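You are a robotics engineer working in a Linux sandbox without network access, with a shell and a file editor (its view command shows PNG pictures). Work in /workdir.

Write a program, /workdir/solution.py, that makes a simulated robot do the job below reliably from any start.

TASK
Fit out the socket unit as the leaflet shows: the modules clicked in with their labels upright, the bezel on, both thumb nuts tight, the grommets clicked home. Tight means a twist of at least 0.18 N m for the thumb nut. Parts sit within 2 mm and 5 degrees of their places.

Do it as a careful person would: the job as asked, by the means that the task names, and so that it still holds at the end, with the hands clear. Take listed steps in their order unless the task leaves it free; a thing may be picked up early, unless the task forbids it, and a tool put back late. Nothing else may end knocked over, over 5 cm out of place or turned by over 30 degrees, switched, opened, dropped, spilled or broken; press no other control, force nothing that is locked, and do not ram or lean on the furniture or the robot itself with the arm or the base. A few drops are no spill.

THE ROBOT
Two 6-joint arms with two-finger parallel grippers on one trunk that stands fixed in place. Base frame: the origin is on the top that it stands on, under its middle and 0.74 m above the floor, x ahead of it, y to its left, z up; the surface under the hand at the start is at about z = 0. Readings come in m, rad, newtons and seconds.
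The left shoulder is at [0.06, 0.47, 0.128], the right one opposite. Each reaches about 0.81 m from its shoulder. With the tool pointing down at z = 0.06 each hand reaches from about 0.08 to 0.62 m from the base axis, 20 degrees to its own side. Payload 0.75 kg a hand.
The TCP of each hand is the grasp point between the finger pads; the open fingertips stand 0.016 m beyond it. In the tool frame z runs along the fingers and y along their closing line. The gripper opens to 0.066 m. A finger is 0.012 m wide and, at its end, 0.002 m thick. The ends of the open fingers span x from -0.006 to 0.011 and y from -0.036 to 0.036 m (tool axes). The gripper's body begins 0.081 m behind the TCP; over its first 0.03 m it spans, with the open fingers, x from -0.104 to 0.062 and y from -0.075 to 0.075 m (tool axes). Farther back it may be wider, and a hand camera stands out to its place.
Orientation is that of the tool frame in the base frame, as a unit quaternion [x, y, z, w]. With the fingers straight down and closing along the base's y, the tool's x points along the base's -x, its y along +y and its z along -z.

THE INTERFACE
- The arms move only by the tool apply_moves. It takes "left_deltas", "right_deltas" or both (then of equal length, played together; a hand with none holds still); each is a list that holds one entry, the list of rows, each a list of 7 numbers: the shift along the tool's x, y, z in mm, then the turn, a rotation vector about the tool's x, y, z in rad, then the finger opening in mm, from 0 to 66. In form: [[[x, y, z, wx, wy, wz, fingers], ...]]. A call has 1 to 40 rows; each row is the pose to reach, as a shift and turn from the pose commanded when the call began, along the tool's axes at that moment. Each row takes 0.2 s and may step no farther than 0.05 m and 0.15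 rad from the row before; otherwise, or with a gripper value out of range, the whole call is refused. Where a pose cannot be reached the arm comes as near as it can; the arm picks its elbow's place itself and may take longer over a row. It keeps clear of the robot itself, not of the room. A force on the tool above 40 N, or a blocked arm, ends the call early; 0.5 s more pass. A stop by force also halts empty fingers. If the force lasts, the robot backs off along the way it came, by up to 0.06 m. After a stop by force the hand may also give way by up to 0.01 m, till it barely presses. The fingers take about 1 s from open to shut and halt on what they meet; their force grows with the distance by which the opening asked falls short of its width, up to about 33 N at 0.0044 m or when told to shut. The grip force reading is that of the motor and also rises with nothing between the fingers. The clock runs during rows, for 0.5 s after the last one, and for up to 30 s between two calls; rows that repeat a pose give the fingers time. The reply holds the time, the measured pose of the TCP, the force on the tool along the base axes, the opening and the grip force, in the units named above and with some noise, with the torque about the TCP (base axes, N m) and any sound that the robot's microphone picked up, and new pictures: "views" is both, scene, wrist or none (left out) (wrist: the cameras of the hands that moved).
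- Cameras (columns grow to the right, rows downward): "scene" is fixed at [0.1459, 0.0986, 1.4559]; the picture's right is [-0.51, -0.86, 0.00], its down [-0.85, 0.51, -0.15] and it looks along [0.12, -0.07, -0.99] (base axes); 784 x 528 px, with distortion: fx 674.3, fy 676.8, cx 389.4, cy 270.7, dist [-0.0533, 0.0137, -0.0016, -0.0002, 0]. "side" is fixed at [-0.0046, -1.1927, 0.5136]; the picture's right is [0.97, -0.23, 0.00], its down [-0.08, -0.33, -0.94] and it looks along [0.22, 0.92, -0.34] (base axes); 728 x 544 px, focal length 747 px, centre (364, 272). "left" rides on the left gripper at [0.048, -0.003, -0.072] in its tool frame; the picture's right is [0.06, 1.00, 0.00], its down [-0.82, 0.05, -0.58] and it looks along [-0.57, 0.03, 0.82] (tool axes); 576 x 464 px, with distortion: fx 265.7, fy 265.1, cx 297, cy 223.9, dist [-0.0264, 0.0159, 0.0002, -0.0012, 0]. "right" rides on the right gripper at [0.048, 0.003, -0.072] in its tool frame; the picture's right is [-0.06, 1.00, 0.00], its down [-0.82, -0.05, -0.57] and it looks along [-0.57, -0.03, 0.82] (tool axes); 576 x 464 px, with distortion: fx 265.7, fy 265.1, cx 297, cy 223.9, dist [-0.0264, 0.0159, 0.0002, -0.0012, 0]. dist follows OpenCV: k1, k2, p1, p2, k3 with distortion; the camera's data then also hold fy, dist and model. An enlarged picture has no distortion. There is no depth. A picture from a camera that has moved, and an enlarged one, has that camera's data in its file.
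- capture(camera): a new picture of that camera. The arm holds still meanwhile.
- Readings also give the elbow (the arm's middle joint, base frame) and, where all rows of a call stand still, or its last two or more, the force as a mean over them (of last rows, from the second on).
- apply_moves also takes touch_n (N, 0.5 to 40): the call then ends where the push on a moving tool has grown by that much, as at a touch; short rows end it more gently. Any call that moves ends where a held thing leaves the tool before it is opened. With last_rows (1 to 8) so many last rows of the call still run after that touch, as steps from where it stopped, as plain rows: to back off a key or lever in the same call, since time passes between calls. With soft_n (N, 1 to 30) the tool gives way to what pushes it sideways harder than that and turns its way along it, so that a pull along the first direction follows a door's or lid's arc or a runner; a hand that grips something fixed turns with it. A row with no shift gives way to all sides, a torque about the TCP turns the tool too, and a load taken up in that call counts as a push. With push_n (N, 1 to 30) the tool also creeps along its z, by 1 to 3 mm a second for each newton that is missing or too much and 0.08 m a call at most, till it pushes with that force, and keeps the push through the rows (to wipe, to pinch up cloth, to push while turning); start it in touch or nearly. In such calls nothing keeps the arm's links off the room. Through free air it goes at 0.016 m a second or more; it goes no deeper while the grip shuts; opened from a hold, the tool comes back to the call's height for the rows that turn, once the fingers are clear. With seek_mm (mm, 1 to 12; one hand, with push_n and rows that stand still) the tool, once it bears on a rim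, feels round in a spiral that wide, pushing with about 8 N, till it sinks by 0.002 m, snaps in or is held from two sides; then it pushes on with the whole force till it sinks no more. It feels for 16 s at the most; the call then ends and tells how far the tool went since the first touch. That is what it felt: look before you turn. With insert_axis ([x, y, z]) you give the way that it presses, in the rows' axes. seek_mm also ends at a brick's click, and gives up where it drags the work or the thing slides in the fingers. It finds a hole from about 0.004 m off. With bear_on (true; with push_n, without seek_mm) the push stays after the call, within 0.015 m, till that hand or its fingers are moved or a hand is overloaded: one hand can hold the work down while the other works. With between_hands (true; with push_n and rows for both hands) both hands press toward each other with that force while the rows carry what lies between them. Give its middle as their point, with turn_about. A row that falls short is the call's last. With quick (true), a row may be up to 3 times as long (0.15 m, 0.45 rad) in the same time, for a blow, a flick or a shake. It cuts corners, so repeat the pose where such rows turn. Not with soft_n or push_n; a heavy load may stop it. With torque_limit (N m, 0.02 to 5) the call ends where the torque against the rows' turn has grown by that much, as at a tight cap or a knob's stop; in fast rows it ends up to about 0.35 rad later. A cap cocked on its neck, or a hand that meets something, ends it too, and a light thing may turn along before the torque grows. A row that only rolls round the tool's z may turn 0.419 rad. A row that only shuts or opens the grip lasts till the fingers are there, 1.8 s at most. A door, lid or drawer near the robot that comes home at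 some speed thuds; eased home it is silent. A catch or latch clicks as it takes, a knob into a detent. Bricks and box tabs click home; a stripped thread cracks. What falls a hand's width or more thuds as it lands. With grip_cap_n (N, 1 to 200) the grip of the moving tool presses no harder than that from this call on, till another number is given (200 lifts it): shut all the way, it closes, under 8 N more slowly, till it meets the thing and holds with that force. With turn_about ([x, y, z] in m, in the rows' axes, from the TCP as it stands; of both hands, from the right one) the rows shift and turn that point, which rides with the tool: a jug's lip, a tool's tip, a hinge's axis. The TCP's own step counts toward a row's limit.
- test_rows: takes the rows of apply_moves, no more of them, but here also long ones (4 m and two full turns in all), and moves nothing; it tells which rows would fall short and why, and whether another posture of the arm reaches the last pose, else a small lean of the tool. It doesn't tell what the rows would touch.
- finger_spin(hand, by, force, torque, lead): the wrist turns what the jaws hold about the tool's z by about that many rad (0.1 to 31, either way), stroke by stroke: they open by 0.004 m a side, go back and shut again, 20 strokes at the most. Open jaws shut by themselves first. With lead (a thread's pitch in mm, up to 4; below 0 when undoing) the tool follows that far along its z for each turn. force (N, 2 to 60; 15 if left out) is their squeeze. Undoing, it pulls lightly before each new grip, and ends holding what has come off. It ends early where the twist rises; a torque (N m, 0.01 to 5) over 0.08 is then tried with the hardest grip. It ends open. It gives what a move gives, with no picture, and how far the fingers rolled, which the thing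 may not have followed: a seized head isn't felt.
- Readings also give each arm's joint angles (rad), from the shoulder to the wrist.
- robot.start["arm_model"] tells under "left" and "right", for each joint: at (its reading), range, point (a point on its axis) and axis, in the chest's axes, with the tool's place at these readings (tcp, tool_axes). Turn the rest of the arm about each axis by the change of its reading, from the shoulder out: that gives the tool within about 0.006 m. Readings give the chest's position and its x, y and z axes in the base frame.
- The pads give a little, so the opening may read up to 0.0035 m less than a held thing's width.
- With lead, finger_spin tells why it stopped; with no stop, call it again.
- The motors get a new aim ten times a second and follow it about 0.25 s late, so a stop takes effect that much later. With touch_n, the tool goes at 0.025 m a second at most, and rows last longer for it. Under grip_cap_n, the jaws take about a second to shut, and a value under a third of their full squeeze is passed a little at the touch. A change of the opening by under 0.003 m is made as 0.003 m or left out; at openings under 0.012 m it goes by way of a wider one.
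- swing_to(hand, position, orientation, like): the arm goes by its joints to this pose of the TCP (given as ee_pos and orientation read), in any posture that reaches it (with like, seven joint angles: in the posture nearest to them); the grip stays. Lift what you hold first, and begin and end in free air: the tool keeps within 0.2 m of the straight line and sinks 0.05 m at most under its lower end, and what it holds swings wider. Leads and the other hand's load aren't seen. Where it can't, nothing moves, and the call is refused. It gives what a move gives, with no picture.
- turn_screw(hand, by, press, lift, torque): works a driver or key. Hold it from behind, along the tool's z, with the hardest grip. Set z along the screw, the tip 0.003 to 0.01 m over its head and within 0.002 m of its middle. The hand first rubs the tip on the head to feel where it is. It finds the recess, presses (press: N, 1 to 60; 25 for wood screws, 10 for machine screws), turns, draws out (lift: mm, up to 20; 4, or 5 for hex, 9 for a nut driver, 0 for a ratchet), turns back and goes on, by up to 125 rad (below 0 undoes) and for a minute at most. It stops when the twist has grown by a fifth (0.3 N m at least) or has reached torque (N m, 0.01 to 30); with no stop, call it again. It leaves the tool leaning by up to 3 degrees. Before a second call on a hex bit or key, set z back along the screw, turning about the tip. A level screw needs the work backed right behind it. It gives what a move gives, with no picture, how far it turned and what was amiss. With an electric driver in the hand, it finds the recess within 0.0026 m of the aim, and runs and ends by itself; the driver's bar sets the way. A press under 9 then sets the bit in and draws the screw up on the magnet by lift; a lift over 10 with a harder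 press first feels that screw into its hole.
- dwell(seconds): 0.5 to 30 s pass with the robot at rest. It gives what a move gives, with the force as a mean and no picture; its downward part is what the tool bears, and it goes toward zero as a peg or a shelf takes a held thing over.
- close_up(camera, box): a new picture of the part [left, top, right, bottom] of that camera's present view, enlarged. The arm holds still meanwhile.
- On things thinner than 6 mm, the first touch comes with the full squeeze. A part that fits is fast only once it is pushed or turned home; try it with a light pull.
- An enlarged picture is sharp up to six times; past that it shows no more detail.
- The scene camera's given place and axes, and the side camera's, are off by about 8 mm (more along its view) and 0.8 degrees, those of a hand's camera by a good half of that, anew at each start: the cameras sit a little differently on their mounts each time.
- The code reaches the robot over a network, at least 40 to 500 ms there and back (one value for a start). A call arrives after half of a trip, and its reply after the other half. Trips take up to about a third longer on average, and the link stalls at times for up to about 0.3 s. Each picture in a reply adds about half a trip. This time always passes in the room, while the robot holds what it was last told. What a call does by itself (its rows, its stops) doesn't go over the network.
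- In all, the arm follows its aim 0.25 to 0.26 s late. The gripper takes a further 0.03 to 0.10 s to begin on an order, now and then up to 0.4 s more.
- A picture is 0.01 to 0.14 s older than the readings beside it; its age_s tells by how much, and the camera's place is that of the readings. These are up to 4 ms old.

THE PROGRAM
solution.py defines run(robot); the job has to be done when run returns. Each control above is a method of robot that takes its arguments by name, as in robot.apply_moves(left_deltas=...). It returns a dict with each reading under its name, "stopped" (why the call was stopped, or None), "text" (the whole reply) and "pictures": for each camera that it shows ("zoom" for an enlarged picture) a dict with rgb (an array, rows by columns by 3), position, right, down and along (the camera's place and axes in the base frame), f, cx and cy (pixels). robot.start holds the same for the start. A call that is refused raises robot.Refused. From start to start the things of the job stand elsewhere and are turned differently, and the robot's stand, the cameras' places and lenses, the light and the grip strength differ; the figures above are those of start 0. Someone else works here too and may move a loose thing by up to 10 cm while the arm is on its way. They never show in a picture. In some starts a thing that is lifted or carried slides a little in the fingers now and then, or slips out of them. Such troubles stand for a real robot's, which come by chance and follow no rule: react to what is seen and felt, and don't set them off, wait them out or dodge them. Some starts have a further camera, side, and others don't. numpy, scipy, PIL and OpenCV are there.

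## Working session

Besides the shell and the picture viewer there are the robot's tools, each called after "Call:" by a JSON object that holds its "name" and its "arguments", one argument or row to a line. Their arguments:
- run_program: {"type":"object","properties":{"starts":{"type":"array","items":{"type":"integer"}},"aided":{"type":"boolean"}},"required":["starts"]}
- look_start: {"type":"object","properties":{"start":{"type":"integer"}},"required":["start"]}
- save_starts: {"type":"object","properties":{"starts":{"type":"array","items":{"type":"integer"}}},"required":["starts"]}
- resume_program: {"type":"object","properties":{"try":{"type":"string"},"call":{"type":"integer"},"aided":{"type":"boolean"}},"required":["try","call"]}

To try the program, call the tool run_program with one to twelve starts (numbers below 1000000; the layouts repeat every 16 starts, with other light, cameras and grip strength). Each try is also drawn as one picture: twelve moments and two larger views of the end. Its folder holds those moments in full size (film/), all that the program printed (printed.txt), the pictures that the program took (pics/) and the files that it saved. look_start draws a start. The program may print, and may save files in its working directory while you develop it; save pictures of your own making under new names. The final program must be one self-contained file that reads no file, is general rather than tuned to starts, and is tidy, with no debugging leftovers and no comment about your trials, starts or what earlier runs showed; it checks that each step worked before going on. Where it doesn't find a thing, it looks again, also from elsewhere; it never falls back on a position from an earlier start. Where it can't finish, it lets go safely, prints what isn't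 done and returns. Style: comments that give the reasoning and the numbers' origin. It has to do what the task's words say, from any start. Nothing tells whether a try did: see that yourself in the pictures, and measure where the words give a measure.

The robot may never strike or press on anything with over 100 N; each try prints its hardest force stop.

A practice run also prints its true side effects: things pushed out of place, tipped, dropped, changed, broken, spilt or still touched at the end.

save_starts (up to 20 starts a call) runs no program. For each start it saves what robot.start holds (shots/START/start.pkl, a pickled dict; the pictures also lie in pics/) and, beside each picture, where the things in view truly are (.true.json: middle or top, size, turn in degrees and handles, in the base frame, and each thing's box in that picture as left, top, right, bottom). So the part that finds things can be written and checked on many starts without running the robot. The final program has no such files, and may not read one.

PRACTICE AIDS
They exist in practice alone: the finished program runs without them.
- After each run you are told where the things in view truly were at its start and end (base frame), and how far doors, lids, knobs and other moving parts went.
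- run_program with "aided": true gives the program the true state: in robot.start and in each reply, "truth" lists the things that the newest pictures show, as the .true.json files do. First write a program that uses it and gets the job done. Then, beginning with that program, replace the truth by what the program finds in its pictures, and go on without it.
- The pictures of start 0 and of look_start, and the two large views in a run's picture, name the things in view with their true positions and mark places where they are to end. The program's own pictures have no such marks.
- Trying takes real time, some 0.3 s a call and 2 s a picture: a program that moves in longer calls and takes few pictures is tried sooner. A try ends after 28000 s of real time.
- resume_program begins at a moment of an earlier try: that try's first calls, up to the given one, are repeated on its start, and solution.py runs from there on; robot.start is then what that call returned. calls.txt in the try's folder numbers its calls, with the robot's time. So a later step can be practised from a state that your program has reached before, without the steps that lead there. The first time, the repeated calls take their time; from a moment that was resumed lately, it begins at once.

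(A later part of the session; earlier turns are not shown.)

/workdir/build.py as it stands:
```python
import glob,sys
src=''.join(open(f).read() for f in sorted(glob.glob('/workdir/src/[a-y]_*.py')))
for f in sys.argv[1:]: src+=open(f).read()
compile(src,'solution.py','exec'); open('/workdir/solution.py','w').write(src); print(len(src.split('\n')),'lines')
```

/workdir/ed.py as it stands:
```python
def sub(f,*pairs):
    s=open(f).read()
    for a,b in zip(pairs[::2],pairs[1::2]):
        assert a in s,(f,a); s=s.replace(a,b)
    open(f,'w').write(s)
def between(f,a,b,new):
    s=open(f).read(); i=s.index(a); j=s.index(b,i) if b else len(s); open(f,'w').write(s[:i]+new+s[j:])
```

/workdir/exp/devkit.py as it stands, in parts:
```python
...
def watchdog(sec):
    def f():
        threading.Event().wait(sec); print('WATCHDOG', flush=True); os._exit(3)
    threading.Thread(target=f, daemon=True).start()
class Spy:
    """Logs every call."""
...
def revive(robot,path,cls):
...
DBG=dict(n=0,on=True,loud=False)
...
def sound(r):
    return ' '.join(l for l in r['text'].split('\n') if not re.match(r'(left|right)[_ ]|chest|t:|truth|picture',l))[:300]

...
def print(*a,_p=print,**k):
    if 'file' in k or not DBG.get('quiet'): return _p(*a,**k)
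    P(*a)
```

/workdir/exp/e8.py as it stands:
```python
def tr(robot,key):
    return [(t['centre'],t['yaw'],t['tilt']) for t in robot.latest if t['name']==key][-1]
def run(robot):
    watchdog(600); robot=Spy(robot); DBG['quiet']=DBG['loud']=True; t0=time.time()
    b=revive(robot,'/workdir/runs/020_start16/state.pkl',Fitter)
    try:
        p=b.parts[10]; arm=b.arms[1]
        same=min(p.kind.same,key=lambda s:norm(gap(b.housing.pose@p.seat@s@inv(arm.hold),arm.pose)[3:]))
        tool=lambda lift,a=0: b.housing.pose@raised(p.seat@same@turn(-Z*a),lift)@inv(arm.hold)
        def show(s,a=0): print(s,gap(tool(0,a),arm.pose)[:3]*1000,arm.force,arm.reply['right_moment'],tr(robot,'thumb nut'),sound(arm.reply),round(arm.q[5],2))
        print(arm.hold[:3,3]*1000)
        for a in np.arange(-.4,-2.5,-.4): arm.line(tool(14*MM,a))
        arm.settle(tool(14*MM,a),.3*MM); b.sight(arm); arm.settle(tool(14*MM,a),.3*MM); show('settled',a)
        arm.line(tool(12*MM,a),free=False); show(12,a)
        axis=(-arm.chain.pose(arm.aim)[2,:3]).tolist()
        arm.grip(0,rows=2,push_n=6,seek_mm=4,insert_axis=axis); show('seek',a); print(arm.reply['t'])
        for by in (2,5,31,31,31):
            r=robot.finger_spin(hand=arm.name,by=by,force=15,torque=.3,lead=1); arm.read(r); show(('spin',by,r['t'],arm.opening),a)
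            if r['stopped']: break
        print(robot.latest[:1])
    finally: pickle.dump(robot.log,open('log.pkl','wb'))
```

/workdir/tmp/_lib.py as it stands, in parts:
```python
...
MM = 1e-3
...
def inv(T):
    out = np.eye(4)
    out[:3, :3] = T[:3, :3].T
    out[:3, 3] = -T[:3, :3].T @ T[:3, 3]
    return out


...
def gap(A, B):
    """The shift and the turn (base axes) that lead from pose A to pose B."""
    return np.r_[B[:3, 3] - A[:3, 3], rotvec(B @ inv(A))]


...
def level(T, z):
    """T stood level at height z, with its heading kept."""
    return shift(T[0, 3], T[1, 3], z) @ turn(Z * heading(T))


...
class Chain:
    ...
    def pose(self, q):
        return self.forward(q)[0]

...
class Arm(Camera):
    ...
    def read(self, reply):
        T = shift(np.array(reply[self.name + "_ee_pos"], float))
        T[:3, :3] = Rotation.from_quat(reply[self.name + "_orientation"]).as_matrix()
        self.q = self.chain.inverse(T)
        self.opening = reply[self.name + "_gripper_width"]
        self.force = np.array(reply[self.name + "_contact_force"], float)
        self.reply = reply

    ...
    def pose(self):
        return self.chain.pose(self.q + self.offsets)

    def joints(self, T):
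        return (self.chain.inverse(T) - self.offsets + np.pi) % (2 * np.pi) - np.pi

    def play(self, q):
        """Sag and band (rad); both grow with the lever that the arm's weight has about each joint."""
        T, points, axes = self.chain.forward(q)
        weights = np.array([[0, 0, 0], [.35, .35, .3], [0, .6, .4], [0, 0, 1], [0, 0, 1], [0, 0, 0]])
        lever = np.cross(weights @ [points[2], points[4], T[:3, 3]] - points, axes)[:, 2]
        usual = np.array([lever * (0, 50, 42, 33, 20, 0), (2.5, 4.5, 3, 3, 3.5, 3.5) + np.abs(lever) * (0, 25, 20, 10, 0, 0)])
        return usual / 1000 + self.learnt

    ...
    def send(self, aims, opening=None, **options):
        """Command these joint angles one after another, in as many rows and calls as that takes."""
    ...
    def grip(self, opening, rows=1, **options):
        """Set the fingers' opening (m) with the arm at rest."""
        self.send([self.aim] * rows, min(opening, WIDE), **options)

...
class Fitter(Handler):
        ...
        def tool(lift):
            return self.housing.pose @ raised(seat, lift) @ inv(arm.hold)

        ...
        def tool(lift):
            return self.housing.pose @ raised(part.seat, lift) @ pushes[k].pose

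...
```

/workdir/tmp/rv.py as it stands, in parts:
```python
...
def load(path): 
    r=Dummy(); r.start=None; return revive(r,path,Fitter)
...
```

```bash
cd /workdir; cat src/f_cal.py src/g_bench.py
```

```text
# ---------------------------------------------------------------- room to move

# The robot's own stand, measured in its pictures: the foot and the leaning pole, and the arms' bases.
STAND = ([drum(102, 0, 38), drum(74, 0, 95, -8)]
         + [drum(46, 0, z + 40, -0.36 * (z - 50), sides=12) for z in range(90, 500, 20)]
         + [prism for y in (-470, 470)
            for prism in (drum(205, 0, 20, 60, y), drum(135, 0, 85, 60, y), drum(110, 0, 180, 60, y))])


class Relief:
    """How high a point has to be, over each millimetre of the table, to keep clear of all obstacles."""
    MARGINS = (3, 7, 12, 24)        # mm: for fingertips, fingers, the hand's body, and with room to spare
    CORNER, SIZE = np.array([-400, -800]), (1300, 1600)

    def __init__(self, prisms, left, right):
        self.maps = np.empty((4, *self.SIZE), np.int16)
        prisms = sorted((p / MM for p in prisms), key=lambda p: p[:, 2].max())
        for heights, margin in zip(self.maps, self.MARGINS):
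            heights[:] = min(margin, 9)
            for prism in prisms:
                foot = cv2.convexHull(np.round(prism[:, :2] - self.CORNER)[:, ::-1].astype(np.int32))
                top = int(prism[:, 2].max()) + margin
                cv2.fillConvexPoly(heights, foot, top)
                cv2.polylines(heights, [foot], True, top, 2 * margin)
        self.maps[:, :, :int(right / MM) - self.CORNER[1]] = 2000
        self.maps[:, :, int(left / MM) - self.CORNER[1]:] = 2000

    def spare(self, poses, points, ranks):
        """For each pose, the least height (m) to spare under points that ride with it."""
        world = (np.float32(poses[:, :3, :3] / MM) @ np.float32(points.T)) + np.float32(poses[:, :3, 3:] / MM)
        row, column = (np.clip(world[:, k] - self.CORNER[k] + 0.5, 0, self.SIZE[k] - 1).astype(np.int32)
                       for k in (0, 1))
        return (world[:, 2] - self.maps[ranks, row, column]).min(axis=1) * MM


@functools.cache
def hand_points(opening):
    """Points all over the hand (opening in mm), and which of the margins each has to keep."""
    fingers = []
    for prism in finger_prisms(opening * MM):
        base, tip = prism[4:8], prism[8:]
        for share in (0, 0.08, 0.18, 0.3, 0.45, 0.6, 0.8, 1):
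            ring = tip + (base - tip) * share
            fingers += [*ring, *(ring + np.roll(ring, 1, axis=0)) / 2]
    body = np.vstack([outline(prism, 18 * MM) for prism in HAND_BODY[:3]] + [HAND_BODY[3]])
    body = body[(body[:, 2] > -0.1) | (np.abs(body[:, 0]) > 0.03) | (np.abs(body[:, 1]) > 0.07)]
    points = np.vstack([fingers, body])
    return points, np.digitize(-points[:, 2], (0.0, 0.055))


def reachable(arm, q):
    """Whether joint angles keep clear of the limits, of a stretched elbow and of a straight wrist."""
    low, high = arm.chain.limits.T
    return (((q > low + 0.05) & (q < high - 0.05)).all(axis=-1)
            & (q[..., 2] > 0.5) & (q[..., 2] < 2.98) & (q[..., 4] > 0.3) & (np.abs(q[..., 3]) < 2.0))


# ---------------------------------------------------------------- calibration

# What the robot's description leads one to expect of six joint offsets and of the camera's mount.
USUAL_ERRORS = np.array([.02, .007, .007, .05, .04, .06, .003, .003, .005, .006, .006, .006])


def viewpoints(arm, housing, relief, count):
    """Postures from which pictures of the housing tell the most about the arm's errors."""
    random = np.random.default_rng(0)
    poses = []
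    for _ in range(2500):
        R = turn(np.r_[random.normal(0, 0.35, 2), 0]) @ turn(Z * random.uniform(-np.pi, np.pi)) @ DOWN
        # The fingers hide the picture's lower part, so the housing is put above its middle.
        sight = np.array([random.uniform(-0.35, -0.1), random.uniform(-0.3, 0.3), 1]) * random.uniform(0.2, 0.27)
        if -(R[:3, :3] @ sight)[2] > 0.82 * norm(sight):        # from lower down, bevels falsify its edges
            poses.append(shift(housing[:3, 3] - R[:3, :3] @ (arm.mount[:3, 3] + sight)) @ R)
    poses = np.array(poses)
    q = arm.joints(poses)
    q = q[reachable(arm, q) & (np.abs(q[:, 3]) < 1.3) & (relief.spare(poses, hand_points(66)[0], 3) > 0.02)]
    T, points, axes = arm.chain.forward(q)
    # How the housing seems to move with each error, in units of what a picture resolves.
    eye, axes_of_tool = (T @ arm.mount)[:, None, :3, 3], np.swapaxes(T[:, :3, :3], 1, 2)
    effects = np.concatenate([np.concatenate(pair, axis=2) for pair in (
        (np.cross(axes, housing[:3, 3] - points), axes), (axes_of_tool, 0 * axes_of_tool),
        (np.cross(axes_of_tool, housing[:3, 3] - eye), axes_of_tool))], axis=1)
    effects = np.concatenate([effects * USUAL_ERRORS[:, None], np.tile(0.03 * np.eye(6)[[0, 1, 5]], (len(q), 1, 1))], axis=1)
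    effects /= (4e-4, 4e-4, 6e-4, 5e-3, 5e-3, 2e-3)
    gains, known, chosen = effects @ np.swapaxes(effects, 1, 2), np.eye(15), []
    for _ in range(count):
        worth = np.linalg.slogdet(known + gains)[1]
        worth[chosen] = 0
        chosen.append(int(worth.argmax()))
        known = known + gains[chosen[-1]]
    return sorted(q[chosen], key=lambda joints: joints[5])


def sight_housing(view, shape, housing, sure):
    """The housing in a hand's picture; before any calibration it may seem 50 mm and 8 degrees off."""
    turns, radius = ((-2, 0, 2), 0.025) if sure else (np.arange(-12, 13, 2), 0.07)
    found = search(view, shape, [housing @ turn(Z * a * DEG) for a in turns], radius, scale=700)
    fits = []
    for _, T in found[:1 if sure else 3]:
        # The bays' edges lie close together, so the coarse rounds start from several distances.
        for depth in (0,) if sure else (-0.012, 0, 0.012):
            start = shift(depth * view.pose[:3, 2]) @ T
            fits.append(refine([view], shape, start, doubt([10] * 3, [4] * 3),
                               widths=np.array([4, 3, 2, 1.2, 0.6, 0.3, 0.2]) * MM))
    return max(fits, key=lambda fit: fit.support, default=Fit(housing))


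def solve_calibration(sightings, housing):
    """Joint offsets and camera mounts under which all sightings agree on one level housing.

    sightings holds, for each arm, a list of views with the housing's fit in the camera's frame.
    Gives the housing's pose, and for each arm how badly each sighting agrees (1 is usual).
    """
    arms = [arm for arm in sightings if sightings[arm]]
    floor = doubt([0.3] * 3, [0.12] * 3)
    weights = {arm: np.array([np.linalg.cholesky(np.linalg.inv(np.linalg.inv(fit.information) + floor)).T
                              for _, fit in sightings[arm]]) for arm in arms}

    def unpack(x):
        return nudge(housing, np.r_[x[:2], 0, 0, 0, x[2]]), x[3:].reshape(-1, 12)

    def misses(arm, error, pose):
        q = np.array([view.q for view, _ in sightings[arm]])
        seen = np.array([fit.pose for _, fit in sightings[arm]])
        found = arm.chain.pose(q + error[:6]) @ nudge(MOUNTS[arm.name], error[6:]) @ seen
        turns = Rotation.from_matrix(found[:, :3, :3] @ pose[:3, :3].T).as_rotvec()
        return np.einsum("nij,nj->ni", weights[arm], np.c_[found[:, :3, 3] - pose[:3, 3], turns])

    def residual(x):
        pose, errors = unpack(x)
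        return np.concatenate([x[:3] / (0.02, 0.02, 0.03), (errors / USUAL_ERRORS).ravel(),
                               *(misses(arm, error, pose).ravel() for arm, error in zip(arms, errors))])

    pose, errors = unpack(least_squares(residual, 3 + 12 * len(arms), rounds=6))
    for arm, error in zip(arms, errors):
        arm.offsets, arm.mount = error[:6], nudge(MOUNTS[arm.name], error[6:])
    return pose, {arm: norm(misses(arm, error, pose)) / np.sqrt(6) for arm, error in zip(arms, errors)}


# ---------------------------------------------------------------- finding things

TABLE = np.stack(np.meshgrid(np.arange(-0.1, 0.68, 0.004), np.arange(-0.68, 0.68, 0.004), [0.014],
                             indexing="ij"), axis=-1)[:, :, 0]
SURE = 0.6          # a search's score is above 0.7 on the thing itself, and below 0.5 on others


def likely_places(view, kind, others):
    """Places on the table that stand out by the kind's colour, the likeliest first."""
    colours = sample(view.rgb, view.project(TABLE))
    share, wood = (colour_map(colours, name) * (view.margin(TABLE) > 0) for name in (kind.colour, "wood"))
    response = (cv2.blur(share, (5, 5)) - cv2.blur(share, (21, 21))) * np.minimum(2 * cv2.blur(wood, (25, 25)), 1)
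    places = []
    for _ in range(60):
        row, column = np.unravel_index(response.argmax(), response.shape)
        if response[row, column] < 0.08 or len(places) == 5:
            break
        if view.clear(TABLE[row, column][None], [*view.blockers, *others], -5 * MM)[0]:
            places.append(TABLE[row, column])
        cv2.circle(response, (int(column), int(row)), 8, 0, -1)
    return places


def fit_near(view, thing, poses, radius, others):
    """The best fit of a thing near one of these poses on the table: its score and its pose."""
    shape = thing.shape
    size = norm(shape.corners - shape.middle).max()
    scale, alone = np.clip(60 / size, 600, 1800), size < 0.05
    others = [planes for planes in others if view.hides(planes, carry(poses[0], shape.middle), size + radius)]
    found = [T for _, T in search(view, shape, poses, radius, others, scale, alone)[:3]]
    # Edges that lie close together can be mixed up, so narrower rounds from other distances follow.
    starts = [(T, 2) for T in found] + [(shift(depth * MM * view.pose[:3, 2]) @ T, 1)
                                        for T in found[:1] for depth in (0, -3, 3)]
    best = (0.0, poses[0])
    for k, (T, width) in enumerate(starts):
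        if k >= len(found) and not 0.35 < best[0] < 0.75:
            break
        # It rests on the table, so only a camera's errors make it seem tilted or at another height.
        tilt = 0.2 if alone else 0.6
        T = refine([view], shape, T, doubt([5, 5, 3], [tilt, tilt, 5]), thing.kind.rested(T), others,
                   widths=np.geomspace(width, 0.2, 5) * MM).pose
        best = max([best, *search(view, shape, [T], 0.0, others, scale, alone)], key=lambda result: result[0])
    return best


def swivelled(thing, pose, angles):
    """A pose turned by each of some angles (degrees) about the upright through the thing's middle."""
    middle = carry(pose, thing.shape.middle)
    return [shift(middle) @ turn(Z * a * DEG) @ shift(-middle) @ pose for a in angles]


def fit_anywhere(view, thing, middle, radius, others=()):
    """A large thing, looked for at all headings within a radius of a point."""
    poses = [shift(*middle, 0) @ T for T in thing.kind.headings(thing.kind.rests[0], 5)]
    poses = [T for T in poses if view.shows(thing.shape, T, thing.shape.points).sum() > 0.3 * len(thing.shape.points)]
    found = search(view, thing.shape, poses, radius, scale=300) if poses else []
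    return max((fit_near(view, thing, swivelled(thing, T, (0, -3, 3)), 0.025, others) for _, T in found[:4]),
               key=lambda result: result[0], default=(0.0, None))


class Bench:
    """What is known of the table, and the moves and looks that keep it up to date."""

    def __init__(self, robot):
        self.robot = robot
        self.scene = Camera(robot, "scene")
        self.arms = [Arm(robot, "left"), Arm(robot, "right")]
        self.housing = Thing("housing", HOUSING)
        self.parts = parts_list()
        self.bezel = next(part for part in self.parts if part.kind is BEZEL)
        self.scenery = []

    def loose(self):
        """The things that lie on the table by themselves."""
        held = [arm.load for arm in self.arms]
        return [self.housing] + [part for part in self.parts if part.lift is None and part not in held]

    def known(self, but=None):
        return [thing for thing in self.loose() + self.scenery if thing.pose is not None and thing is not but]

    def solids(self, but=None):
        return [planes for thing in self.known(but) for planes in thing.solids()]

    def assembly(self, but=None):
        """The shape of the housing with all that has been put into it."""
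        shape = HOUSING.shape
        for part in self.parts:
            if part.lift is not None and part is not but:
                shape = shape.joined(part.shape, raised(part.seat, part.lift))
        return shape

    def relief(self, but=None):
        prisms = [carry(thing.pose, prism) for thing in self.known(but) for prism in thing.shape.prisms]
        # Walls may stand at the table's ends, so the hands stay near the span of the shoulders and the parts.
        ys = [thing.middle()[1] for thing in self.loose() if thing.pose is not None]
        return Relief(STAND + prisms, max([0.55] + [y + 0.1 for y in ys]), min([-0.55] + [y - 0.1 for y in ys]))

    # ------------------------------------------------------------ travel

    def travel(self, arm, T):
        """Take the tool to T by the lowest of several ways that clears everything, load included."""
        for other in self.arms:
            if other is not arm:
                self.park(other)
        self.route(arm, arm.joints(T))

    def route(self, arm, goal):
        relief = self.relief()
        points, ranks = hand_points(round(max(arm.opening, arm.asked) / MM))
        if arm.load:
            load = carry(arm.hold, np.vstack([outline(prism, 12 * MM) for prism in arm.load.shape.prisms]))
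            points, ranks = np.vstack([points, load]), np.r_[ranks, np.ones(len(load), int)]

        def lifted(q, height):
            T = raised(arm.chain.pose(q + arm.offsets), height)
            for _ in range(12):         # higher up the reach is shorter, so draw in till it is enough
                if reachable(arm, arm.joints(T)):
                    return arm.joints(T)
                T[:2, 3] += (hub[:2, 3] - T[:2, 3]) * 0.15
            return q

        hub = shift(0.3, 0.5 * arm.chain.shoulder[1], 0.22) @ DOWN
        ways = [[]] + [[lifted(arm.q, h), lifted(goal, h)] for h in (0.03, 0.06, 0.1, 0.16)]
        # A turn of the wrist that sweeps too near something is made over the middle of the arm's own side.
        ways += [[way[0], *(np.r_[arm.joints(hub)[:5], q[5]] for q in way), way[1]] for way in ways[2:]]
        best = None
        for way in ways:
            stops = [arm.q, *way, goal]
            path = np.vstack([way_between(a, b) for a, b in zip(stops, stops[1:])])
            fine = np.vstack([path, (path[1:] + path[:-1]) / 2]) + arm.offsets
            poses = arm.chain.pose(fine)
            # Between its ends a way has to keep the next wider margins.
            ends = np.minimum(*(norm(fine - arm.offsets - q) for q in (arm.q, goal))) < 0.12
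            spare = np.where(ends, relief.spare(poses, points, ranks), relief.spare(poses, points, ranks + 1)).min()
            if best is None or spare > best[0]:
                best = (spare, path)
            if spare > 0.008:
                break
        if best[0] < -0.02:
            raise Mishap(f"the {arm.name} arm has no clear way")
        arm.follow(best[1])

    def parking(self, arm):
        """High over its own base, an arm hides nothing and is out of the other one's way."""
        return arm.joints(shift(0.21, 0.96 * arm.chain.shoulder[1], 0.33) @ DOWN)

    def park(self, arm):
        if norm(arm.q - self.parking(arm)) > 0.2:
            self.route(arm, self.parking(arm))

    # ------------------------------------------------------------ looking

    def overview(self, points=None):
        view = self.scene.look(points)
        view.blockers = [planes for arm in self.arms for planes in arm.shadow()]
        return view

    def spot(self, thing, wide, look):
        """Look for a thing in a wide view, and check the likeliest places in enlarged ones."""
        others, kind = self.solids(thing), thing.kind
        thing.read = False
        if kind in (HOUSING, BEZEL):
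            score, pose = fit_anywhere(wide, thing, (0.28, 0.0), 0.38)
            if score > 0.5:
                score, pose = fit_near(look(thing.around(0.02, pose)), thing, [pose], 0.01, others)
            thing.pose = pose if score > SURE else None
            return
        for place in likely_places(wide, kind, others + list(map(planes_of, STAND))):
            view = look(cube(place, 0.045))
            poses = [shift(*place[:2], 0) @ T for rest in kind.rests for T in kind.headings(rest, 10)]
            score, pose = fit_near(view, thing, poses, 0.028, others)
            if score > SURE:
                thing.pose = pose
                return

    def find(self):
        """Look for all things whose places aren't known: from above, then with the hands' cameras."""
        def missing():
            # Large things come first and dark ones last, when the modules' dark bodies are accounted for.
            return sorted((t for t in self.loose() if t.pose is None),
                          key=lambda t: (t.kind not in (HOUSING, BEZEL), t.kind.colour == "dark"))

        if missing():
            for arm in self.arms:
                self.park(arm)
            wide = self.overview()
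            for thing in missing():
                self.spot(thing, wide, self.overview)
                thing.watched = thing.pose is not None
        for arm in self.arms:
            for bearing, reach in itertools.product((0, 45, 90), (0.22, 0.4)):
                if missing() and not arm.load:
                    way = turn(-Z * np.sign(arm.chain.shoulder[1]) * bearing * DEG)
                    self.travel(arm, shift(arm.chain.shoulder * (1, 1, 0)) @ way @ shift(reach, 0, 0.22)
                                @ turn(Y * 0.3) @ DOWN)
                    wide = arm.look()
                    for thing in missing():
                        self.spot(thing, wide, arm.look)

    def undisturbed(self):
        """Whether all that the scene camera can see is still in its place; what isn't counts as lost."""
        wide = self.overview()
        for thing in self.loose():
            if thing.pose is None or not thing.watched:
                continue
            shape, others = thing.shape, self.solids(thing)
            around = carry(thing.pose, (shape.points - shape.middle) * 1.3 + shape.middle)
            if wide.open_to(around).mean() < 0.9:
                continue
            if fit_near(wide, thing, [thing.pose], 0.012, others)[0] < SURE:
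                view = self.overview(thing.around(0.02))
                if fit_near(view, thing, swivelled(thing, thing.pose, (0, -5, 5)), 0.012, others)[0] < SURE - 0.1:
                    thing.pose = None
        return all(thing.pose is not None for thing in self.loose() if thing.watched)

    # ------------------------------------------------------------ getting ready

    def survey(self):
        """Find the housing and what stands round the work, calibrate on the housing, find the parts."""
        for arm in self.arms:
            arm.swing(self.parking(arm))
        wide = self.overview()
        self.spot(self.housing, wide, self.overview)
        if self.housing.pose is None:
            raise Mishap("the housing wasn't found")
        for kind, middle in ((LEAFLET, (0.62, 0.0)), (CARTON, (0.62, 0.4)), (CARTON, (0.62, -0.4))):
            thing = Thing("scenery", kind)
            score, thing.pose = fit_anywhere(wide, thing, middle, 0.25)
            self.scenery += [thing] if score > 0.45 else []
        self.calibrate()
        # The scene camera's error is what makes the housing seem to be elsewhere.
        view = self.overview(self.housing.around(0.04))
        lever = np.eye(6)
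        lever[:3, 3:] = np.cross(np.eye(3), self.housing.pose[:3, 3] - view.pose[:3, 3]).T
        _, pose = fit_near(view, self.housing, swivelled(self.housing, self.housing.pose, (0, -2, 2)), 0.04, ())
        seen = refine([view], HOUSING.shape, pose, lever @ doubt([8, 8, 12], [0.6] * 3) @ lever.T, self.housing.pose)
        self.scene.fix = self.housing.pose @ inv(seen.pose)
        for thing in self.scenery:
            thing.pose = level(self.scene.fix @ thing.pose, thing.pose[2, 3])
        self.housing.watched = True
        self.find()
        if self.bezel.pose is not None:
            self.scenery.append(Thing("bezel rest", REST))
            self.scenery[-1].pose = level(self.bezel.pose, 14 * MM)

    def calibrate(self):
        """The hands truly lie up to 7 degrees from where they are read; the housing serves as a gauge."""
        sightings = {arm: [] for arm in self.arms}
        shape, housing = HOUSING.shape, level(self.housing.pose, HOUSING_TOP)

        def sight(arm, view, sure):
            fit = sight_housing(view, shape, housing, sure)
            fit.pose = inv(view.pose) @ fit.pose
            return [(view, fit)] if fit.support > 0.45 else []

        for arm in self.arms:
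            for q in viewpoints(arm, housing, self.relief(), 9):
                sure = len(sightings[arm]) > 1
                self.travel(arm, arm.chain.pose(q + arm.offsets))
                sightings[arm] += sight(arm, arm.look(carry(housing, shape.corners * 1.1) if sure else None), sure)
                if sightings[arm]:
                    housing, _ = solve_calibration(sightings, housing)
            self.park(arm)
        # The first pictures were read with poor knowledge, so all are read again, and odd ones left out.
        for arm in self.arms:
            views, sightings[arm] = [view for view, _ in sightings[arm]], []
            for view in views:
                view.pose = arm.chain.pose(view.q + arm.offsets) @ arm.mount
                view.blockers = placed(view.pose @ inv(arm.mount), map(planes_of, finger_prisms(arm.opening)))
                sightings[arm] += sight(arm, view, True)
        housing, misses = solve_calibration(sightings, housing)
        sightings = {arm: [s for s, miss in zip(sightings[arm], misses[arm]) if miss < 2.5] for arm in self.arms}
        self.housing.pose, misses = solve_calibration(sightings, housing)
        self.misses = misses
```

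```bash
cd /workdir; python - <<'E'
exec(open('ed.py').read())
sub('exp/e8.py',"""        arm.grip(0,rows=2,push_n=6,seek_mm=4,insert_axis=axis); show""","""        try: arm.grip(0,rows=2,push_n=6,seek_mm=4,insert_axis=axis)
        except Mishap: pass
        show""")
sub('exp/e8.py',"print(s,gap(tool(0,a),arm.pose)[:3]*1000,arm.force,arm.reply['right_moment'],tr(robot,'thumb nut'),sound(arm.reply),round(arm.q[5],2))","print(s,gap(tool(0,a),arm.pose)[:3]*1000,arm.force,arm.reply['right_moment'],tr(robot,'thumb nut'),sound(arm.reply),round(arm.q[5],2),arm.reply['stopped'],{k:v for k,v in arm.reply.items() if not re.match('left|right|chest|text|truth|pictures|stopped',k)})")
sub('exp/e8.py',"            if r['stopped']: break\n","")
sub('exp/e8.py',"(2,5,31,31,31)","(2,5,31,31)")
E
python build.py exp/devkit.py exp/e8.py
```

```text
1880 lines
```

Call:
{"name": "resume_program", "arguments": {
  "try": "020_start16",
  "call": 833,
  "aided": true
}}

```text
start 16: the program ran to its end; ended at 1630 s after 25 calls; force stops 0; side effects: none; picture: runs/024_start16/film.png
truly, at the start (base frame, m): socket unit housing middle [0.206, -0.048, 0.033], turned 140.0 degrees; bezel middle [0.458, 0.002, 0.019], turned -80.0 degrees; mains socket module middle [0.275, 0.257, 0.02], turned -133.0 degrees; mains socket module middle [0.38, 0.399, 0.02], turned -103.0 degrees; switch module middle [0.354, 0.246, 0.02], turned 59.0 degrees; charging module middle [0.387, -0.336, 0.011], turned -89.0 degrees; laptop module middle [0.476, -0.189, 0.011], turned 85.0 degrees; video module middle [0.458, 0.206, 0.011], turned -99.0 degrees; network module middle [0.241, -0.355, 0.011], turned 166.0 degrees; network module middle [0.248, -0.265, 0.011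], turned -1.0 degrees; audio module middle [0.463, -0.319, 0.011], turned -67.0 degrees; thumb nut middle [0.127, -0.274, 0.007], turned 79.0 degrees; cable grommet middle [0.527, 0.295, 0.014], turned -19.0 degrees; thumb nut middle [0.42, -0.388, 0.007], turned 173.0 degrees; cable grommet middle [0.294, 0.121, 0.014], turned 79.0 degrees; bezel rest middle [0.458, 0.002, 0.007], turned -80.0 degrees
truly, at the end (base frame, m): socket unit housing middle [0.206, -0.048, 0.033], turned 140.0 degrees; bezel middle [0.207, -0.048, 0.05], turned 141.0 degrees; mains socket module middle [0.227, -0.096, 0.035], turned 140.0 degrees; mains socket module middle [0.191, -0.066, 0.035], turned 140.0 degrees; switch module middle [0.156, -0.037, 0.035], turned 140.0 degrees; charging module middle [0.266, -0.067, 0.035], turned -40.0 degrees; laptop module middle [0.248, -0.052, 0.035], turned -40.0 degrees; video module middle [0.23, -0.038, 0.035], turned -40.0 degrees; network module middle [0.213, -0.023, 0.035], turned -40.0 degrees; network module middle [0.195, -0.008, 0.035], turned -40.0 degrees; audio module middle [0.177, 0.006, 0.035], turned -40.0 degrees; thumb nut middle [0.127, -0.274, 0.007], turned 79.0 degrees; cable grommet middle [0.527, 0.295, 0.014], turned -19.0 degrees; thumb nut middle [0.303, -0.088, 0.063], turned 28.0 degrees; cable grommet middle [0.294, 0.121, 0.014], turned 79.0 degrees; bezel rest middle [0.458, 0.002, 0.007], turned -80.0 degrees
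```

```bash
cd /workdir; cat runs/024_start16/out.txt | cut -c1-900; tail -8 runs/024_start16/calls.txt | cut -c1-250
```

```text
[0.44 0.14 4.83]
    1 inspect 0.71 [-1.95 -0.2   0.12  0.38  0.87 -0.1 ]
    2 sight 0.70 [ 0.54 -0.3   0.51  0.45 -0.13  0.2 ]
settled [-0.13  0.09 14.52] [ 4.2  5.1 -0.2] [0.08, 0.03, -0.02] ([0.304, -0.087, 0.077], -14.0, 1)  -2.22 None {'t': 1448.0}
12 [-1.15 -0.17 12.9 ] [-4.  -5.6 -0.2] [0.18, -0.23, 0.07] ([0.303, -0.087, 0.076], -14.0, 0)  -2.22 None {'t': 1449.0}
seek [-1.48 -2.08  4.26] [3.4 5.7 5. ] [-0.28, 0.21, 0.02] ([0.303, -0.088, 0.067], -14.0, 0) the right tool went since the first touch: [-0.0012, -0.0028, -0.0051] stopped in row 2 (right hand): it sank and bears again, or is held from two sides; the commanded pose is now the measured one -2.22 stopped in row 2 (right hand): it sank and bears again, or is held from two sides; the commanded pose is now the measured one {'t': 1454.1, 'the right tool went since the first touch': [-0.0012, -0.0028, -0.0051]}
1454.1
('spin', 2, 1461.4, 0.0394) [-2.78 -2.76  3.77] [1.9 2.6 1.2] [-0.19, 0.15, -0.02] ([0.303, -0.088, 0.067], -129.0, 0) fingers rolled: 2.007 strokes: 2 -0.22 None {'t': 1461.4, 'fingers rolled': 2.007, 'strokes': 2}
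('spin', 5, 1482.7, 0.0401) [-1.93 -1.9   3.21] [2.3 3.8 1.5] [-0.2, 0.17, 0.01] ([0.303, -0.088, 0.066], -53.0, 0) fingers rolled: 4.992 strokes: 3 2.12 None {'t': 1482.7, 'fingers rolled': 4.992, 'strokes': 3}
('spin', 31, 1549.4, 0.0642) [-2.72 -3.22  3.82] [2.4 2.5 1.1] [-0.18, 0.18, -0.01] ([0.303, -0.088, 0.064], 84.0, 0) fingers rolled: 10.228 strokes: 6 2.61 None {'t': 1549.4, 'fingers rolled': 10.228, 'strokes': 6}
('spin', 31, 1630.0, 0.0655) [-1.13 -1.41  3.05] [0.9 3.6 0.7] [-0.26, 0.08, -0.01] ([0.303, -0.088, 0.063], 28.0, 0) fingers rolled: 7.069 strokes: 4 2.52 None {'t': 1630.0, 'fingers rolled': 7.069, 'strokes': 4}
[{'name': 'socket unit housing', 'centre': [0.206, -0.048, 0.033], 'size': [0.25, 0.124, 0.065], 'yaw': 140.0, 'tilt': 0, 'foot_top_z': [0.0, 0.065]}]
851 1447.2 s apply_moves
852 1448.0 s apply_moves
853 1449.0 s apply_moves
854 1454.1 s apply_moves
855 1461.4 s finger_spin
856 1482.7 s finger_spin
857 1549.4 s finger_spin
858 1630.0 s finger_spin
```

```bash
cd /workdir; python - <<'E'
import pickle
L=pickle.load(open('runs/024_start16/log.pkl','rb'))
for n,k,r,dt in L[-5:]:
    print(n,k if n!='apply_moves' else '',round(dt,1)); print('  ',[l for l in r['text'].split('\n') if not l.startswith(('left','truth','chest'))][:14])
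E
ls runs/024_start16/film
```

```text
apply_moves  5.1
   ['t: 1454.1', 'right_ee_pos: [0.3017, -0.0805, 0.077]', 'right_orientation: [0.997, 0.07, 0.036, -0.004]', 'right_contact_force: [3.4, 5.7, 5.0]', 'right_mean force: [1.59, 2.3, 8.11]', 'right_moment: [-0.28, 0.21, 0.02]', 'right_gripper_width: 0.025', 'right_grasp_force: 32.8', 'right_joint angles: [1.04, 0.387, 0.0, 1.548, -0.059, 1.159, -2.218]', 'right_elbow: [0.1451, -0.3248, 0.3832]', "right joints allow a turn about the tool's z of: [5.236, -0.698]", 'the right tool went since the first touch: [-0.0012, -0.0028, -0.0051]', 'stopped in row 2 (right hand): it sank and bears again, or is held from two sides; the commanded pose is now the measured one']
finger_spin {'hand': 'right', 'by': 2, 'force': 15, 'torque': 0.3, 'lead': 1} 6.4
   ['t: 1461.4', 'right_ee_pos: [0.3004, -0.0812, 0.0765]', 'right_orientation: [-0.598, 0.801, -0.016, 0.032]', 'right_contact_force: [1.9, 2.6, 1.2]', 'right_mean force: [1.24, 2.01, 1.46]', 'right_moment: [-0.19, 0.15, -0.02]', 'right_gripper_width: 0.0394', 'right_grasp_force: 0.1', 'right_joint angles: [1.04, 0.386, 0.0, 1.553, -0.059, 1.159, -0.22]', 'right_elbow: [0.1451, -0.3251, 0.3843]', 'fingers rolled: 2.007', 'strokes: 2']
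finger_spin {'hand': 'right', 'by': 5, 'force': 15, 'torque': 0.3, 'lead': 1} 13.9
   ['t: 1482.7', 'right_ee_pos: [0.3012, -0.0803, 0.076]', 'right_orientation: [0.502, 0.864, 0.026, 0.028]', 'right_contact_force: [2.3, 3.8, 1.5]', 'right_mean force: [2.77, 4.53, 1.75]', 'right_moment: [-0.2, 0.17, 0.01]', 'right_gripper_width: 0.0401', 'right_grasp_force: 0.0', 'right_joint angles: [1.04, 0.386, 0.0, 1.557, -0.059, 1.148, 2.115]', 'right_elbow: [0.1451, -0.3251, 0.3843]', 'fingers rolled: 4.992', 'strokes: 3']
finger_spin {'hand': 'right', 'by': 31, 'force': 15, 'torque': 0.3, 'lead': 1} 37.3
   ['t: 1549.4', 'right_ee_pos: [0.3005, -0.0817, 0.0765]', 'right_orientation: [0.699, 0.715, 0.027, 0.02]', 'right_contact_force: [2.4, 2.5, 1.1]', 'right_mean force: [2.02, 2.49, 0.33]', 'right_moment: [-0.18, 0.18, -0.01]', 'right_gripper_width: 0.0642', 'right_grasp_force: 0.1', 'right_joint angles: [1.038, 0.386, 0.0, 1.552, -0.056, 1.161, 2.608]', 'right_elbow: [0.145, -0.325, 0.383]', 'fingers rolled: 10.228', 'strokes: 6']
finger_spin {'hand': 'right', 'by': 31, 'force': 15, 'torque': 0.3, 'lead': 1} 37.5
   ['t: 1630.0', 'right_ee_pos: [0.3022, -0.0801, 0.0754]', 'right_orientation: [0.675, 0.738, 0.015, 0.013]', 'right_contact_force: [0.9, 3.6, 0.7]', 'right_mean force: [0.84, 2.13, 2.33]', 'right_moment: [-0.26, 0.08, -0.01]', 'right_gripper_width: 0.0655', 'right_grasp_force: 0.1', 'right_joint angles: [1.028, 0.405, 0.0, 1.524, -0.035, 1.187, 2.522]', 'right_elbow: [0.149, -0.322, 0.3799]', 'fingers rolled: 7.069', 'strokes: 4']
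00_1425s.png
01_1425s.png
02_1425s.png
03_1549s.png
04_1549s.png
05_1549s.png
06_1549s.png
07_1549s.png
08_1549s.png
09_1630s.png
10_1630s.png
11_1630s.png
```

View /workdir/runs/024_start16/film.png

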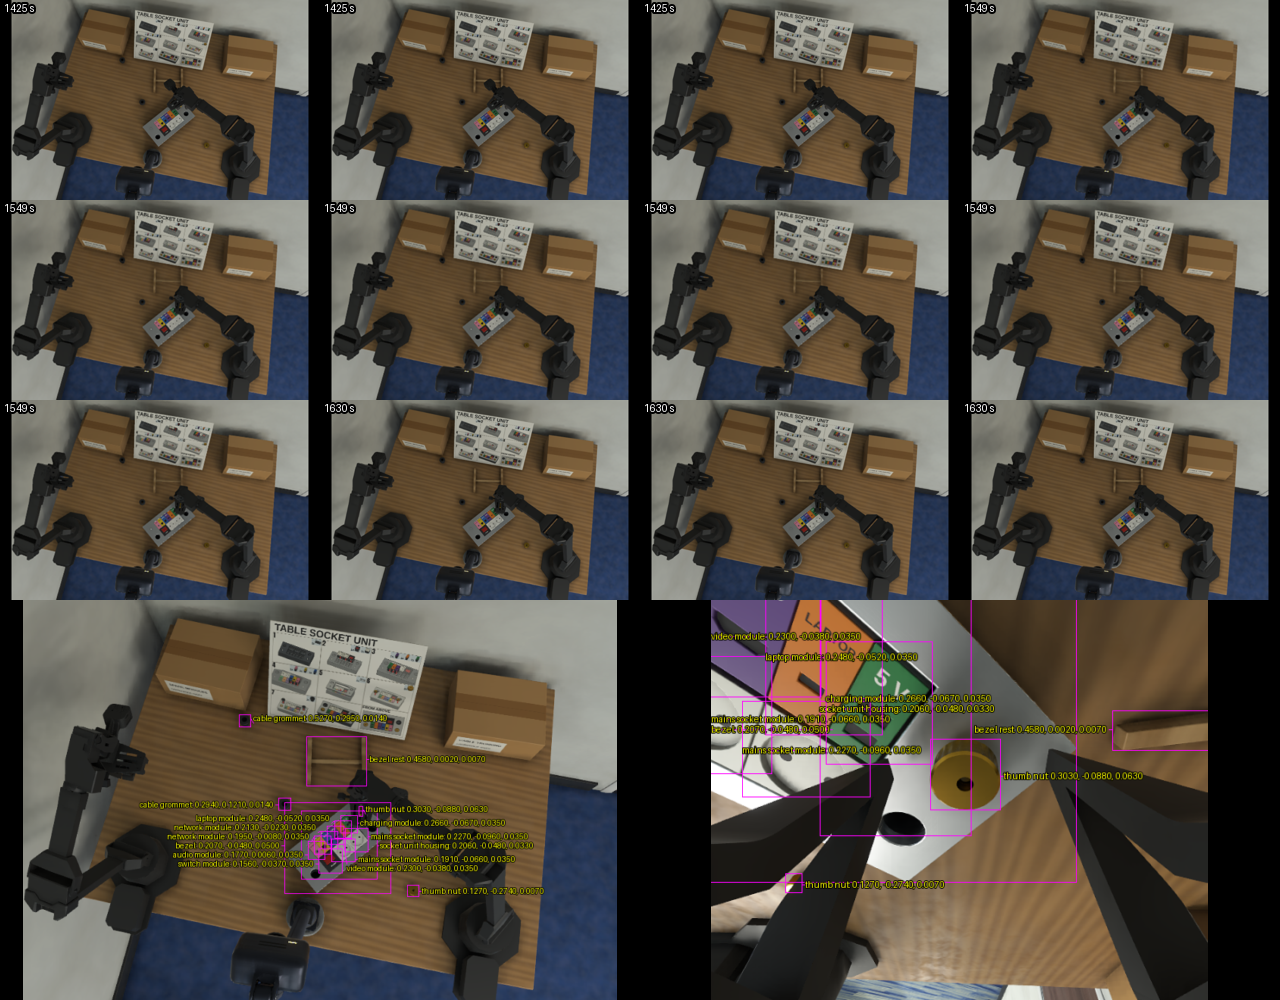

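```bash
cd /workdir; cat > exp/e9.py <<'E'
def run(robot):
    watchdog(600); robot=Spy(robot); DBG['quiet']=DBG['loud']=True; t0=time.time()
    try:
        def show(r,s):
            t=[(t['centre'],t['yaw']) for t in robot.latest if t['name'] in('thumb nut','socket unit housing')]
            print(s,r['t'],r['right_gripper_width'],r['right_moment'],r['right_joint angles'][6],t[0],t[-1],sound(r))
        r=robot.apply_moves(right_deltas=[[[0,0,0,0,0,0,38]]]); show(r,'grip')
        for by in (31,31,31):
            r=robot.finger_spin(hand='right',by=by,force=30,torque=.3,lead=1); show(r,by)
            if r['stopped']: break
        r=robot.apply_moves(right_deltas=[[[0,0,0,0,0,0,0]]]); show(r,'grip')
        for k in range(12):
            r=robot.apply_moves(right_deltas=[[[0,0,0,0,0,.015,0]]]); show(r,'turn')
    finally: pickle.dump(robot.log,open('log.pkl','wb'))
E
python build.py exp/devkit.py exp/e9.py; ls -la --time-style=full-iso runs/015_start3[34]/ | head -20; ls -ld --time-style=full-iso runs/015_*
```

```text
1872 lines
runs/015_start33/:
total 7912
drwxr-xr-x  4 agent agent    4096 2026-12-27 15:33:01.184711075 +0000 .
drwxr-xr-x 42 agent agent    4096 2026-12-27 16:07:59.972616821 +0000 ..
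-rw-r--r--  1 agent agent    2288 1970-01-01 00:00:00.000000000 +0000 calls.txt
-rw-r--r--  1 agent agent   33768 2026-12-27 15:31:38.156455858 +0000 dbg001.jpg
-rw-r--r--  1 agent agent   27136 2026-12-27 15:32:49.702605695 +0000 dbg002.jpg
-rw-r--r--  1 agent agent   27948 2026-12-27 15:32:51.510333835 +0000 dbg003.jpg
-rw-r--r--  1 agent agent   24537 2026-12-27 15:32:54.391525780 +0000 dbg004.jpg
-rw-r--r--  1 agent agent  798373 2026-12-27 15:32:49.703368682 +0000 face_first_mains_module_2.pkl
-rw-r--r--  1 agent agent  798373 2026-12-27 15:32:51.511366154 +0000 face_second_mains_module_3.pkl
-rw-r--r--  1 agent agent  798373 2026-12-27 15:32:54.392956352 +0000 face_switch_module_4.pkl
drwxr-xr-x  2 agent agent    4096 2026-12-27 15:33:01.168711076 +0000 film
-rw-r--r--  1 agent agent 1417936 1970-01-01 00:00:00.000000000 +0000 film.png
-rw-r--r--  1 agent agent     441 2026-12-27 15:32:45.714536344 +0000 out.txt
drwxr-xr-x  2 agent agent    4096 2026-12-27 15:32:54.210588595 +0000 pics
-rw-r--r--  1 agent agent       0 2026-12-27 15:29:54.823094107 +0000 printed.txt
-rw-r--r--  1 agent agent   87798 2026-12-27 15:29:54.512366411 +0000 solution.py
-rw-r--r--  1 agent agent 4048841 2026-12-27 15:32:45.711992199 +0000 state.pkl

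drwxr-xr-x 4 agent agent 4096 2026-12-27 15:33:01.184711075 +0000 runs/015_start33
drwxr-xr-x 4 agent agent 4096 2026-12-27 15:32:41.796711946 +0000 runs/015_start34
drwxr-xr-x 4 agent agent 4096 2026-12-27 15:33:00.700711097 +0000 runs/015_start36
drwxr-xr-x 4 agent agent 4096 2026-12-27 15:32:54.391525780 +0000 runs/015_start37
drwxr-xr-x 4 agent agent 4096 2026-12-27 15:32:40.016712025 +0000 runs/015_start39
drwxr-xr-x 4 agent agent 4096 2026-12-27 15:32:37.564712136 +0000 runs/015_start46
```

Call:
{"name": "resume_program", "arguments": {
  "try": "024_start16",
  "call": 858,
  "aided": true
}}

```text
start 16: the program ran to its end; ended at 1835 s after 17 calls; force stops 0; side effects: unit nut is still touched; picture: runs/025_start16/film.png
truly, at the start (base frame, m): socket unit housing middle [0.206, -0.048, 0.033], turned 140.0 degrees; bezel middle [0.458, 0.002, 0.019], turned -80.0 degrees; mains socket module middle [0.275, 0.257, 0.02], turned -133.0 degrees; mains socket module middle [0.38, 0.399, 0.02], turned -103.0 degrees; switch module middle [0.354, 0.246, 0.02], turned 59.0 degrees; charging module middle [0.387, -0.336, 0.011], turned -89.0 degrees; laptop module middle [0.476, -0.189, 0.011], turned 85.0 degrees; video module middle [0.458, 0.206, 0.011], turned -99.0 degrees; network module middle [0.241, -0.355, 0.011], turned 166.0 degrees; network module middle [0.248, -0.265, 0.011], turned -1.0 degrees; audio module middle [0.463, -0.319, 0.011], turned -67.0 degrees; thumb nut middle [0.127, -0.274, 0.007], turned 79.0 degrees; cable grommet middle [0.527, 0.295, 0.014], turned -19.0 degrees; thumb nut middle [0.42, -0.388, 0.007], turned 173.0 degrees; cable grommet middle [0.294, 0.121, 0.014], turned 79.0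 degrees; bezel rest middle [0.458, 0.002, 0.007], turned -80.0 degrees
truly, at the end (base frame, m): socket unit housing middle [0.206, -0.049, 0.033], turned 140.0 degrees; bezel middle [0.207, -0.049, 0.05], turned 140.0 degrees; mains socket module middle [0.226, -0.096, 0.035], turned 140.0 degrees; mains socket module middle [0.191, -0.067, 0.035], turned 140.0 degrees; switch module middle [0.156, -0.037, 0.035], turned 140.0 degrees; charging module middle [0.265, -0.068, 0.035], turned -40.0 degrees; laptop module middle [0.248, -0.053, 0.035], turned -40.0 degrees; video module middle [0.23, -0.038, 0.035], turned -40.0 degrees; network module middle [0.212, -0.023, 0.035], turned -40.0 degrees; network module middle [0.195, -0.009, 0.035], turned -40.0 degrees; audio module middle [0.177, 0.006, 0.035], turned -40.0 degrees; thumb nut middle [0.127, -0.274, 0.007], turned 79.0 degrees; cable grommet middle [0.527, 0.295, 0.014], turned -19.0 degrees; thumb nut middle [0.303, -0.089, 0.061], turned -36.0 degrees; cable grommet middle [0.294, 0.121, 0.014], turned 79.0 degrees; bezel rest middle [0.458, 0.002, 0.007], turned -80.0 degrees
```

```bash
cd /workdir; cat runs/025_start16/out.txt | cut -c1-600; python - <<'E'
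import pickle
L=pickle.load(open('runs/025_start16/log.pkl','rb'))
print([round(x[3],1) for x in L])
E
```

```text
grip 1631.3 0.0385 [-0.23, 0.15, 0.02] 2.525 ([0.206, -0.048, 0.033], 140.0) ([0.303, -0.088, 0.063], 28.0) 
31 1691.0 0.0589 [-0.09, 0.0, 0.03] 2.641 ([0.206, -0.048, 0.033], 140.0) ([0.303, -0.089, 0.063], -177.0) fingers rolled: 3.613 strokes: 5
31 1751.8 0.0631 [-0.01, -0.07, 0.05] 2.585 ([0.206, -0.049, 0.033], 140.0) ([0.303, -0.089, 0.062], -113.0) fingers rolled: 5.341 strokes: 6
31 1823.8 0.0 [0.12, -0.03, 0.01] 2.126 ([0.206, -0.049, 0.033], 140.0) ([0.303, -0.089, 0.061], -36.0) fingers rolled: 5.533 strokes: 6 stopped: the grip shut on nothing
grip 1824.7 0.0 [0.1, 0.0, 0.0] 2.126 ([0.206, -0.049, 0.033], 140.0) ([0.303, -0.089, 0.061], -36.0) 
turn 1825.5 0.0 [0.28, -0.09, -0.01] 2.143 ([0.206, -0.049, 0.033], 140.0) ([0.303, -0.089, 0.061], -36.0) 
turn 1826.5 0.0 [-0.13, -0.02, 0.01] 2.145 ([0.206, -0.049, 0.033], 140.0) ([0.303, -0.089, 0.061], -36.0) 
turn 1827.3 0.0 [-0.14, -0.03, 0.04] 2.168 ([0.206, -0.049, 0.033], 140.0) ([0.303, -0.089, 0.061], -36.0) 
turn 1828.2 0.0 [0.23, -0.1, -0.02] 2.183 ([0.206, -0.049, 0.033], 140.0) ([0.303, -0.089, 0.061], -36.0) 
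turn 1829.1 0.0 [0.23, -0.12, 0.0] 2.197 ([0.206, -0.049, 0.033], 140.0) ([0.303, -0.089, 0.061], -36.0) 
turn 1829.9 0.0 [-0.2, 0.18, 0.0] 2.211 ([0.206, -0.049, 0.033], 140.0) ([0.303, -0.089, 0.061], -36.0) 
turn 1830.8 0.0 [0.25, -0.08, 0.0] 2.225 ([0.206, -0.049, 0.033], 140.0) ([0.303, -0.089, 0.061], -36.0) 
turn 1831.7 0.0 [0.28, -0.1, -0.02] 2.239 ([0.206, -0.049, 0.033], 140.0) ([0.303, -0.089, 0.061], -36.0) 
turn 1832.7 0.0 [0.24, -0.03, 0.04] 2.257 ([0.206, -0.049, 0.033], 140.0) ([0.303, -0.089, 0.061], -36.0) 
turn 1833.6 0.0 [-0.21, 0.21, -0.02] 2.271 ([0.206, -0.049, 0.033], 140.0) ([0.303, -0.089, 0.061], -36.0) 
turn 1834.4 0.0 [0.26, -0.07, -0.01] 2.285 ([0.206, -0.049, 0.033], 140.0) ([0.303, -0.089, 0.061], -36.0) 
turn 1835.3 0.0 [-0.2, 0.05, 0.0] 2.295 ([0.206, -0.049, 0.033], 140.0) ([0.303, -0.089, 0.061], -36.0) 
[0.4, 36.4, 35.4, 34.2, 0.2, 0.3, 0.3, 0.2, 0.2, 0.2, 0.2, 0.2, 0.2, 0.5, 0.4, 0.7, 0.5]
```

```bash
cd /workdir; cat > exp/e9.py <<'E'
def run(robot):
    watchdog(600); robot=Spy(robot); DBG['quiet']=DBG['loud']=True; t0=time.time()
    b=revive(robot,'/workdir/runs/020_start16/state.pkl',Fitter)
    try:
        p=b.parts[10]; arm=b.arms[1]; arm.aim=arm.q; arm.hold=inv(arm.grasp.pose)
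        stud=(b.housing.pose@p.seat)[:3,3]
        def show(s):
            t=[(t['centre'],t['yaw']) for t in robot.latest if t['name'] in('thumb nut','socket unit housing')]
            tw=np.array(arm.reply['right_moment'])@arm.chain.pose(arm.q)[:3,2]
            print(s,arm.reply['t'],arm.opening,((arm.pose@arm.hold)[:3,3]-stud)*1000,arm.force,round(tw,3),round(arm.q[5],3),round(arm.aim[5],3),t[0],t[-1],sound(arm.reply))
        def roll(to,step=.41,**k):
            by=to-arm.aim[5]; n=int(np.ceil(abs(by)/step))
            rows=[[0,0,0,0,0,float(by*(i+1)/n),arm.asked/MM] for i in range(n)]
            arm.read(robot.apply_moves(right_deltas=[rows],**k)); arm.aim=np.r_[arm.aim[:5],to]
            if arm.reply['stopped']: arm.aim=arm.q
            return arm.reply['stopped']
        def float_at(lift):
            T=level(arm.pose@arm.hold,stud[2]+lift); T[:2,3]=centre
            q=arm.joints(T@inv(arm.hold)); arm.send([q-arm.play(q)[0]])
        show('start'); centre=(stud[:2]+(arm.pose@arm.hold)[:2,3])/2
        for k in range(10):
            stop=roll(2.8,torque_limit=.08); show('turned')
            if stop: break
            arm.grip(38*MM); float_at(1.5*MM); roll(-2.8); show('back'); arm.grip(0); show('shut')
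        arm.grip(38*MM); float_at(1.5*MM); roll(-1.); arm.grip(0); show('shut')
        for k in range(30):
            roll(arm.aim[5]+.03); show('step')
            if abs(np.array(arm.reply['right_moment'])@arm.chain.pose(arm.q)[:3,2])>.33: break
    finally: pickle.dump(robot.log,open('log.pkl','wb'))
E
python build.py exp/devkit.py exp/e9.py
```

```text
1887 lines
```

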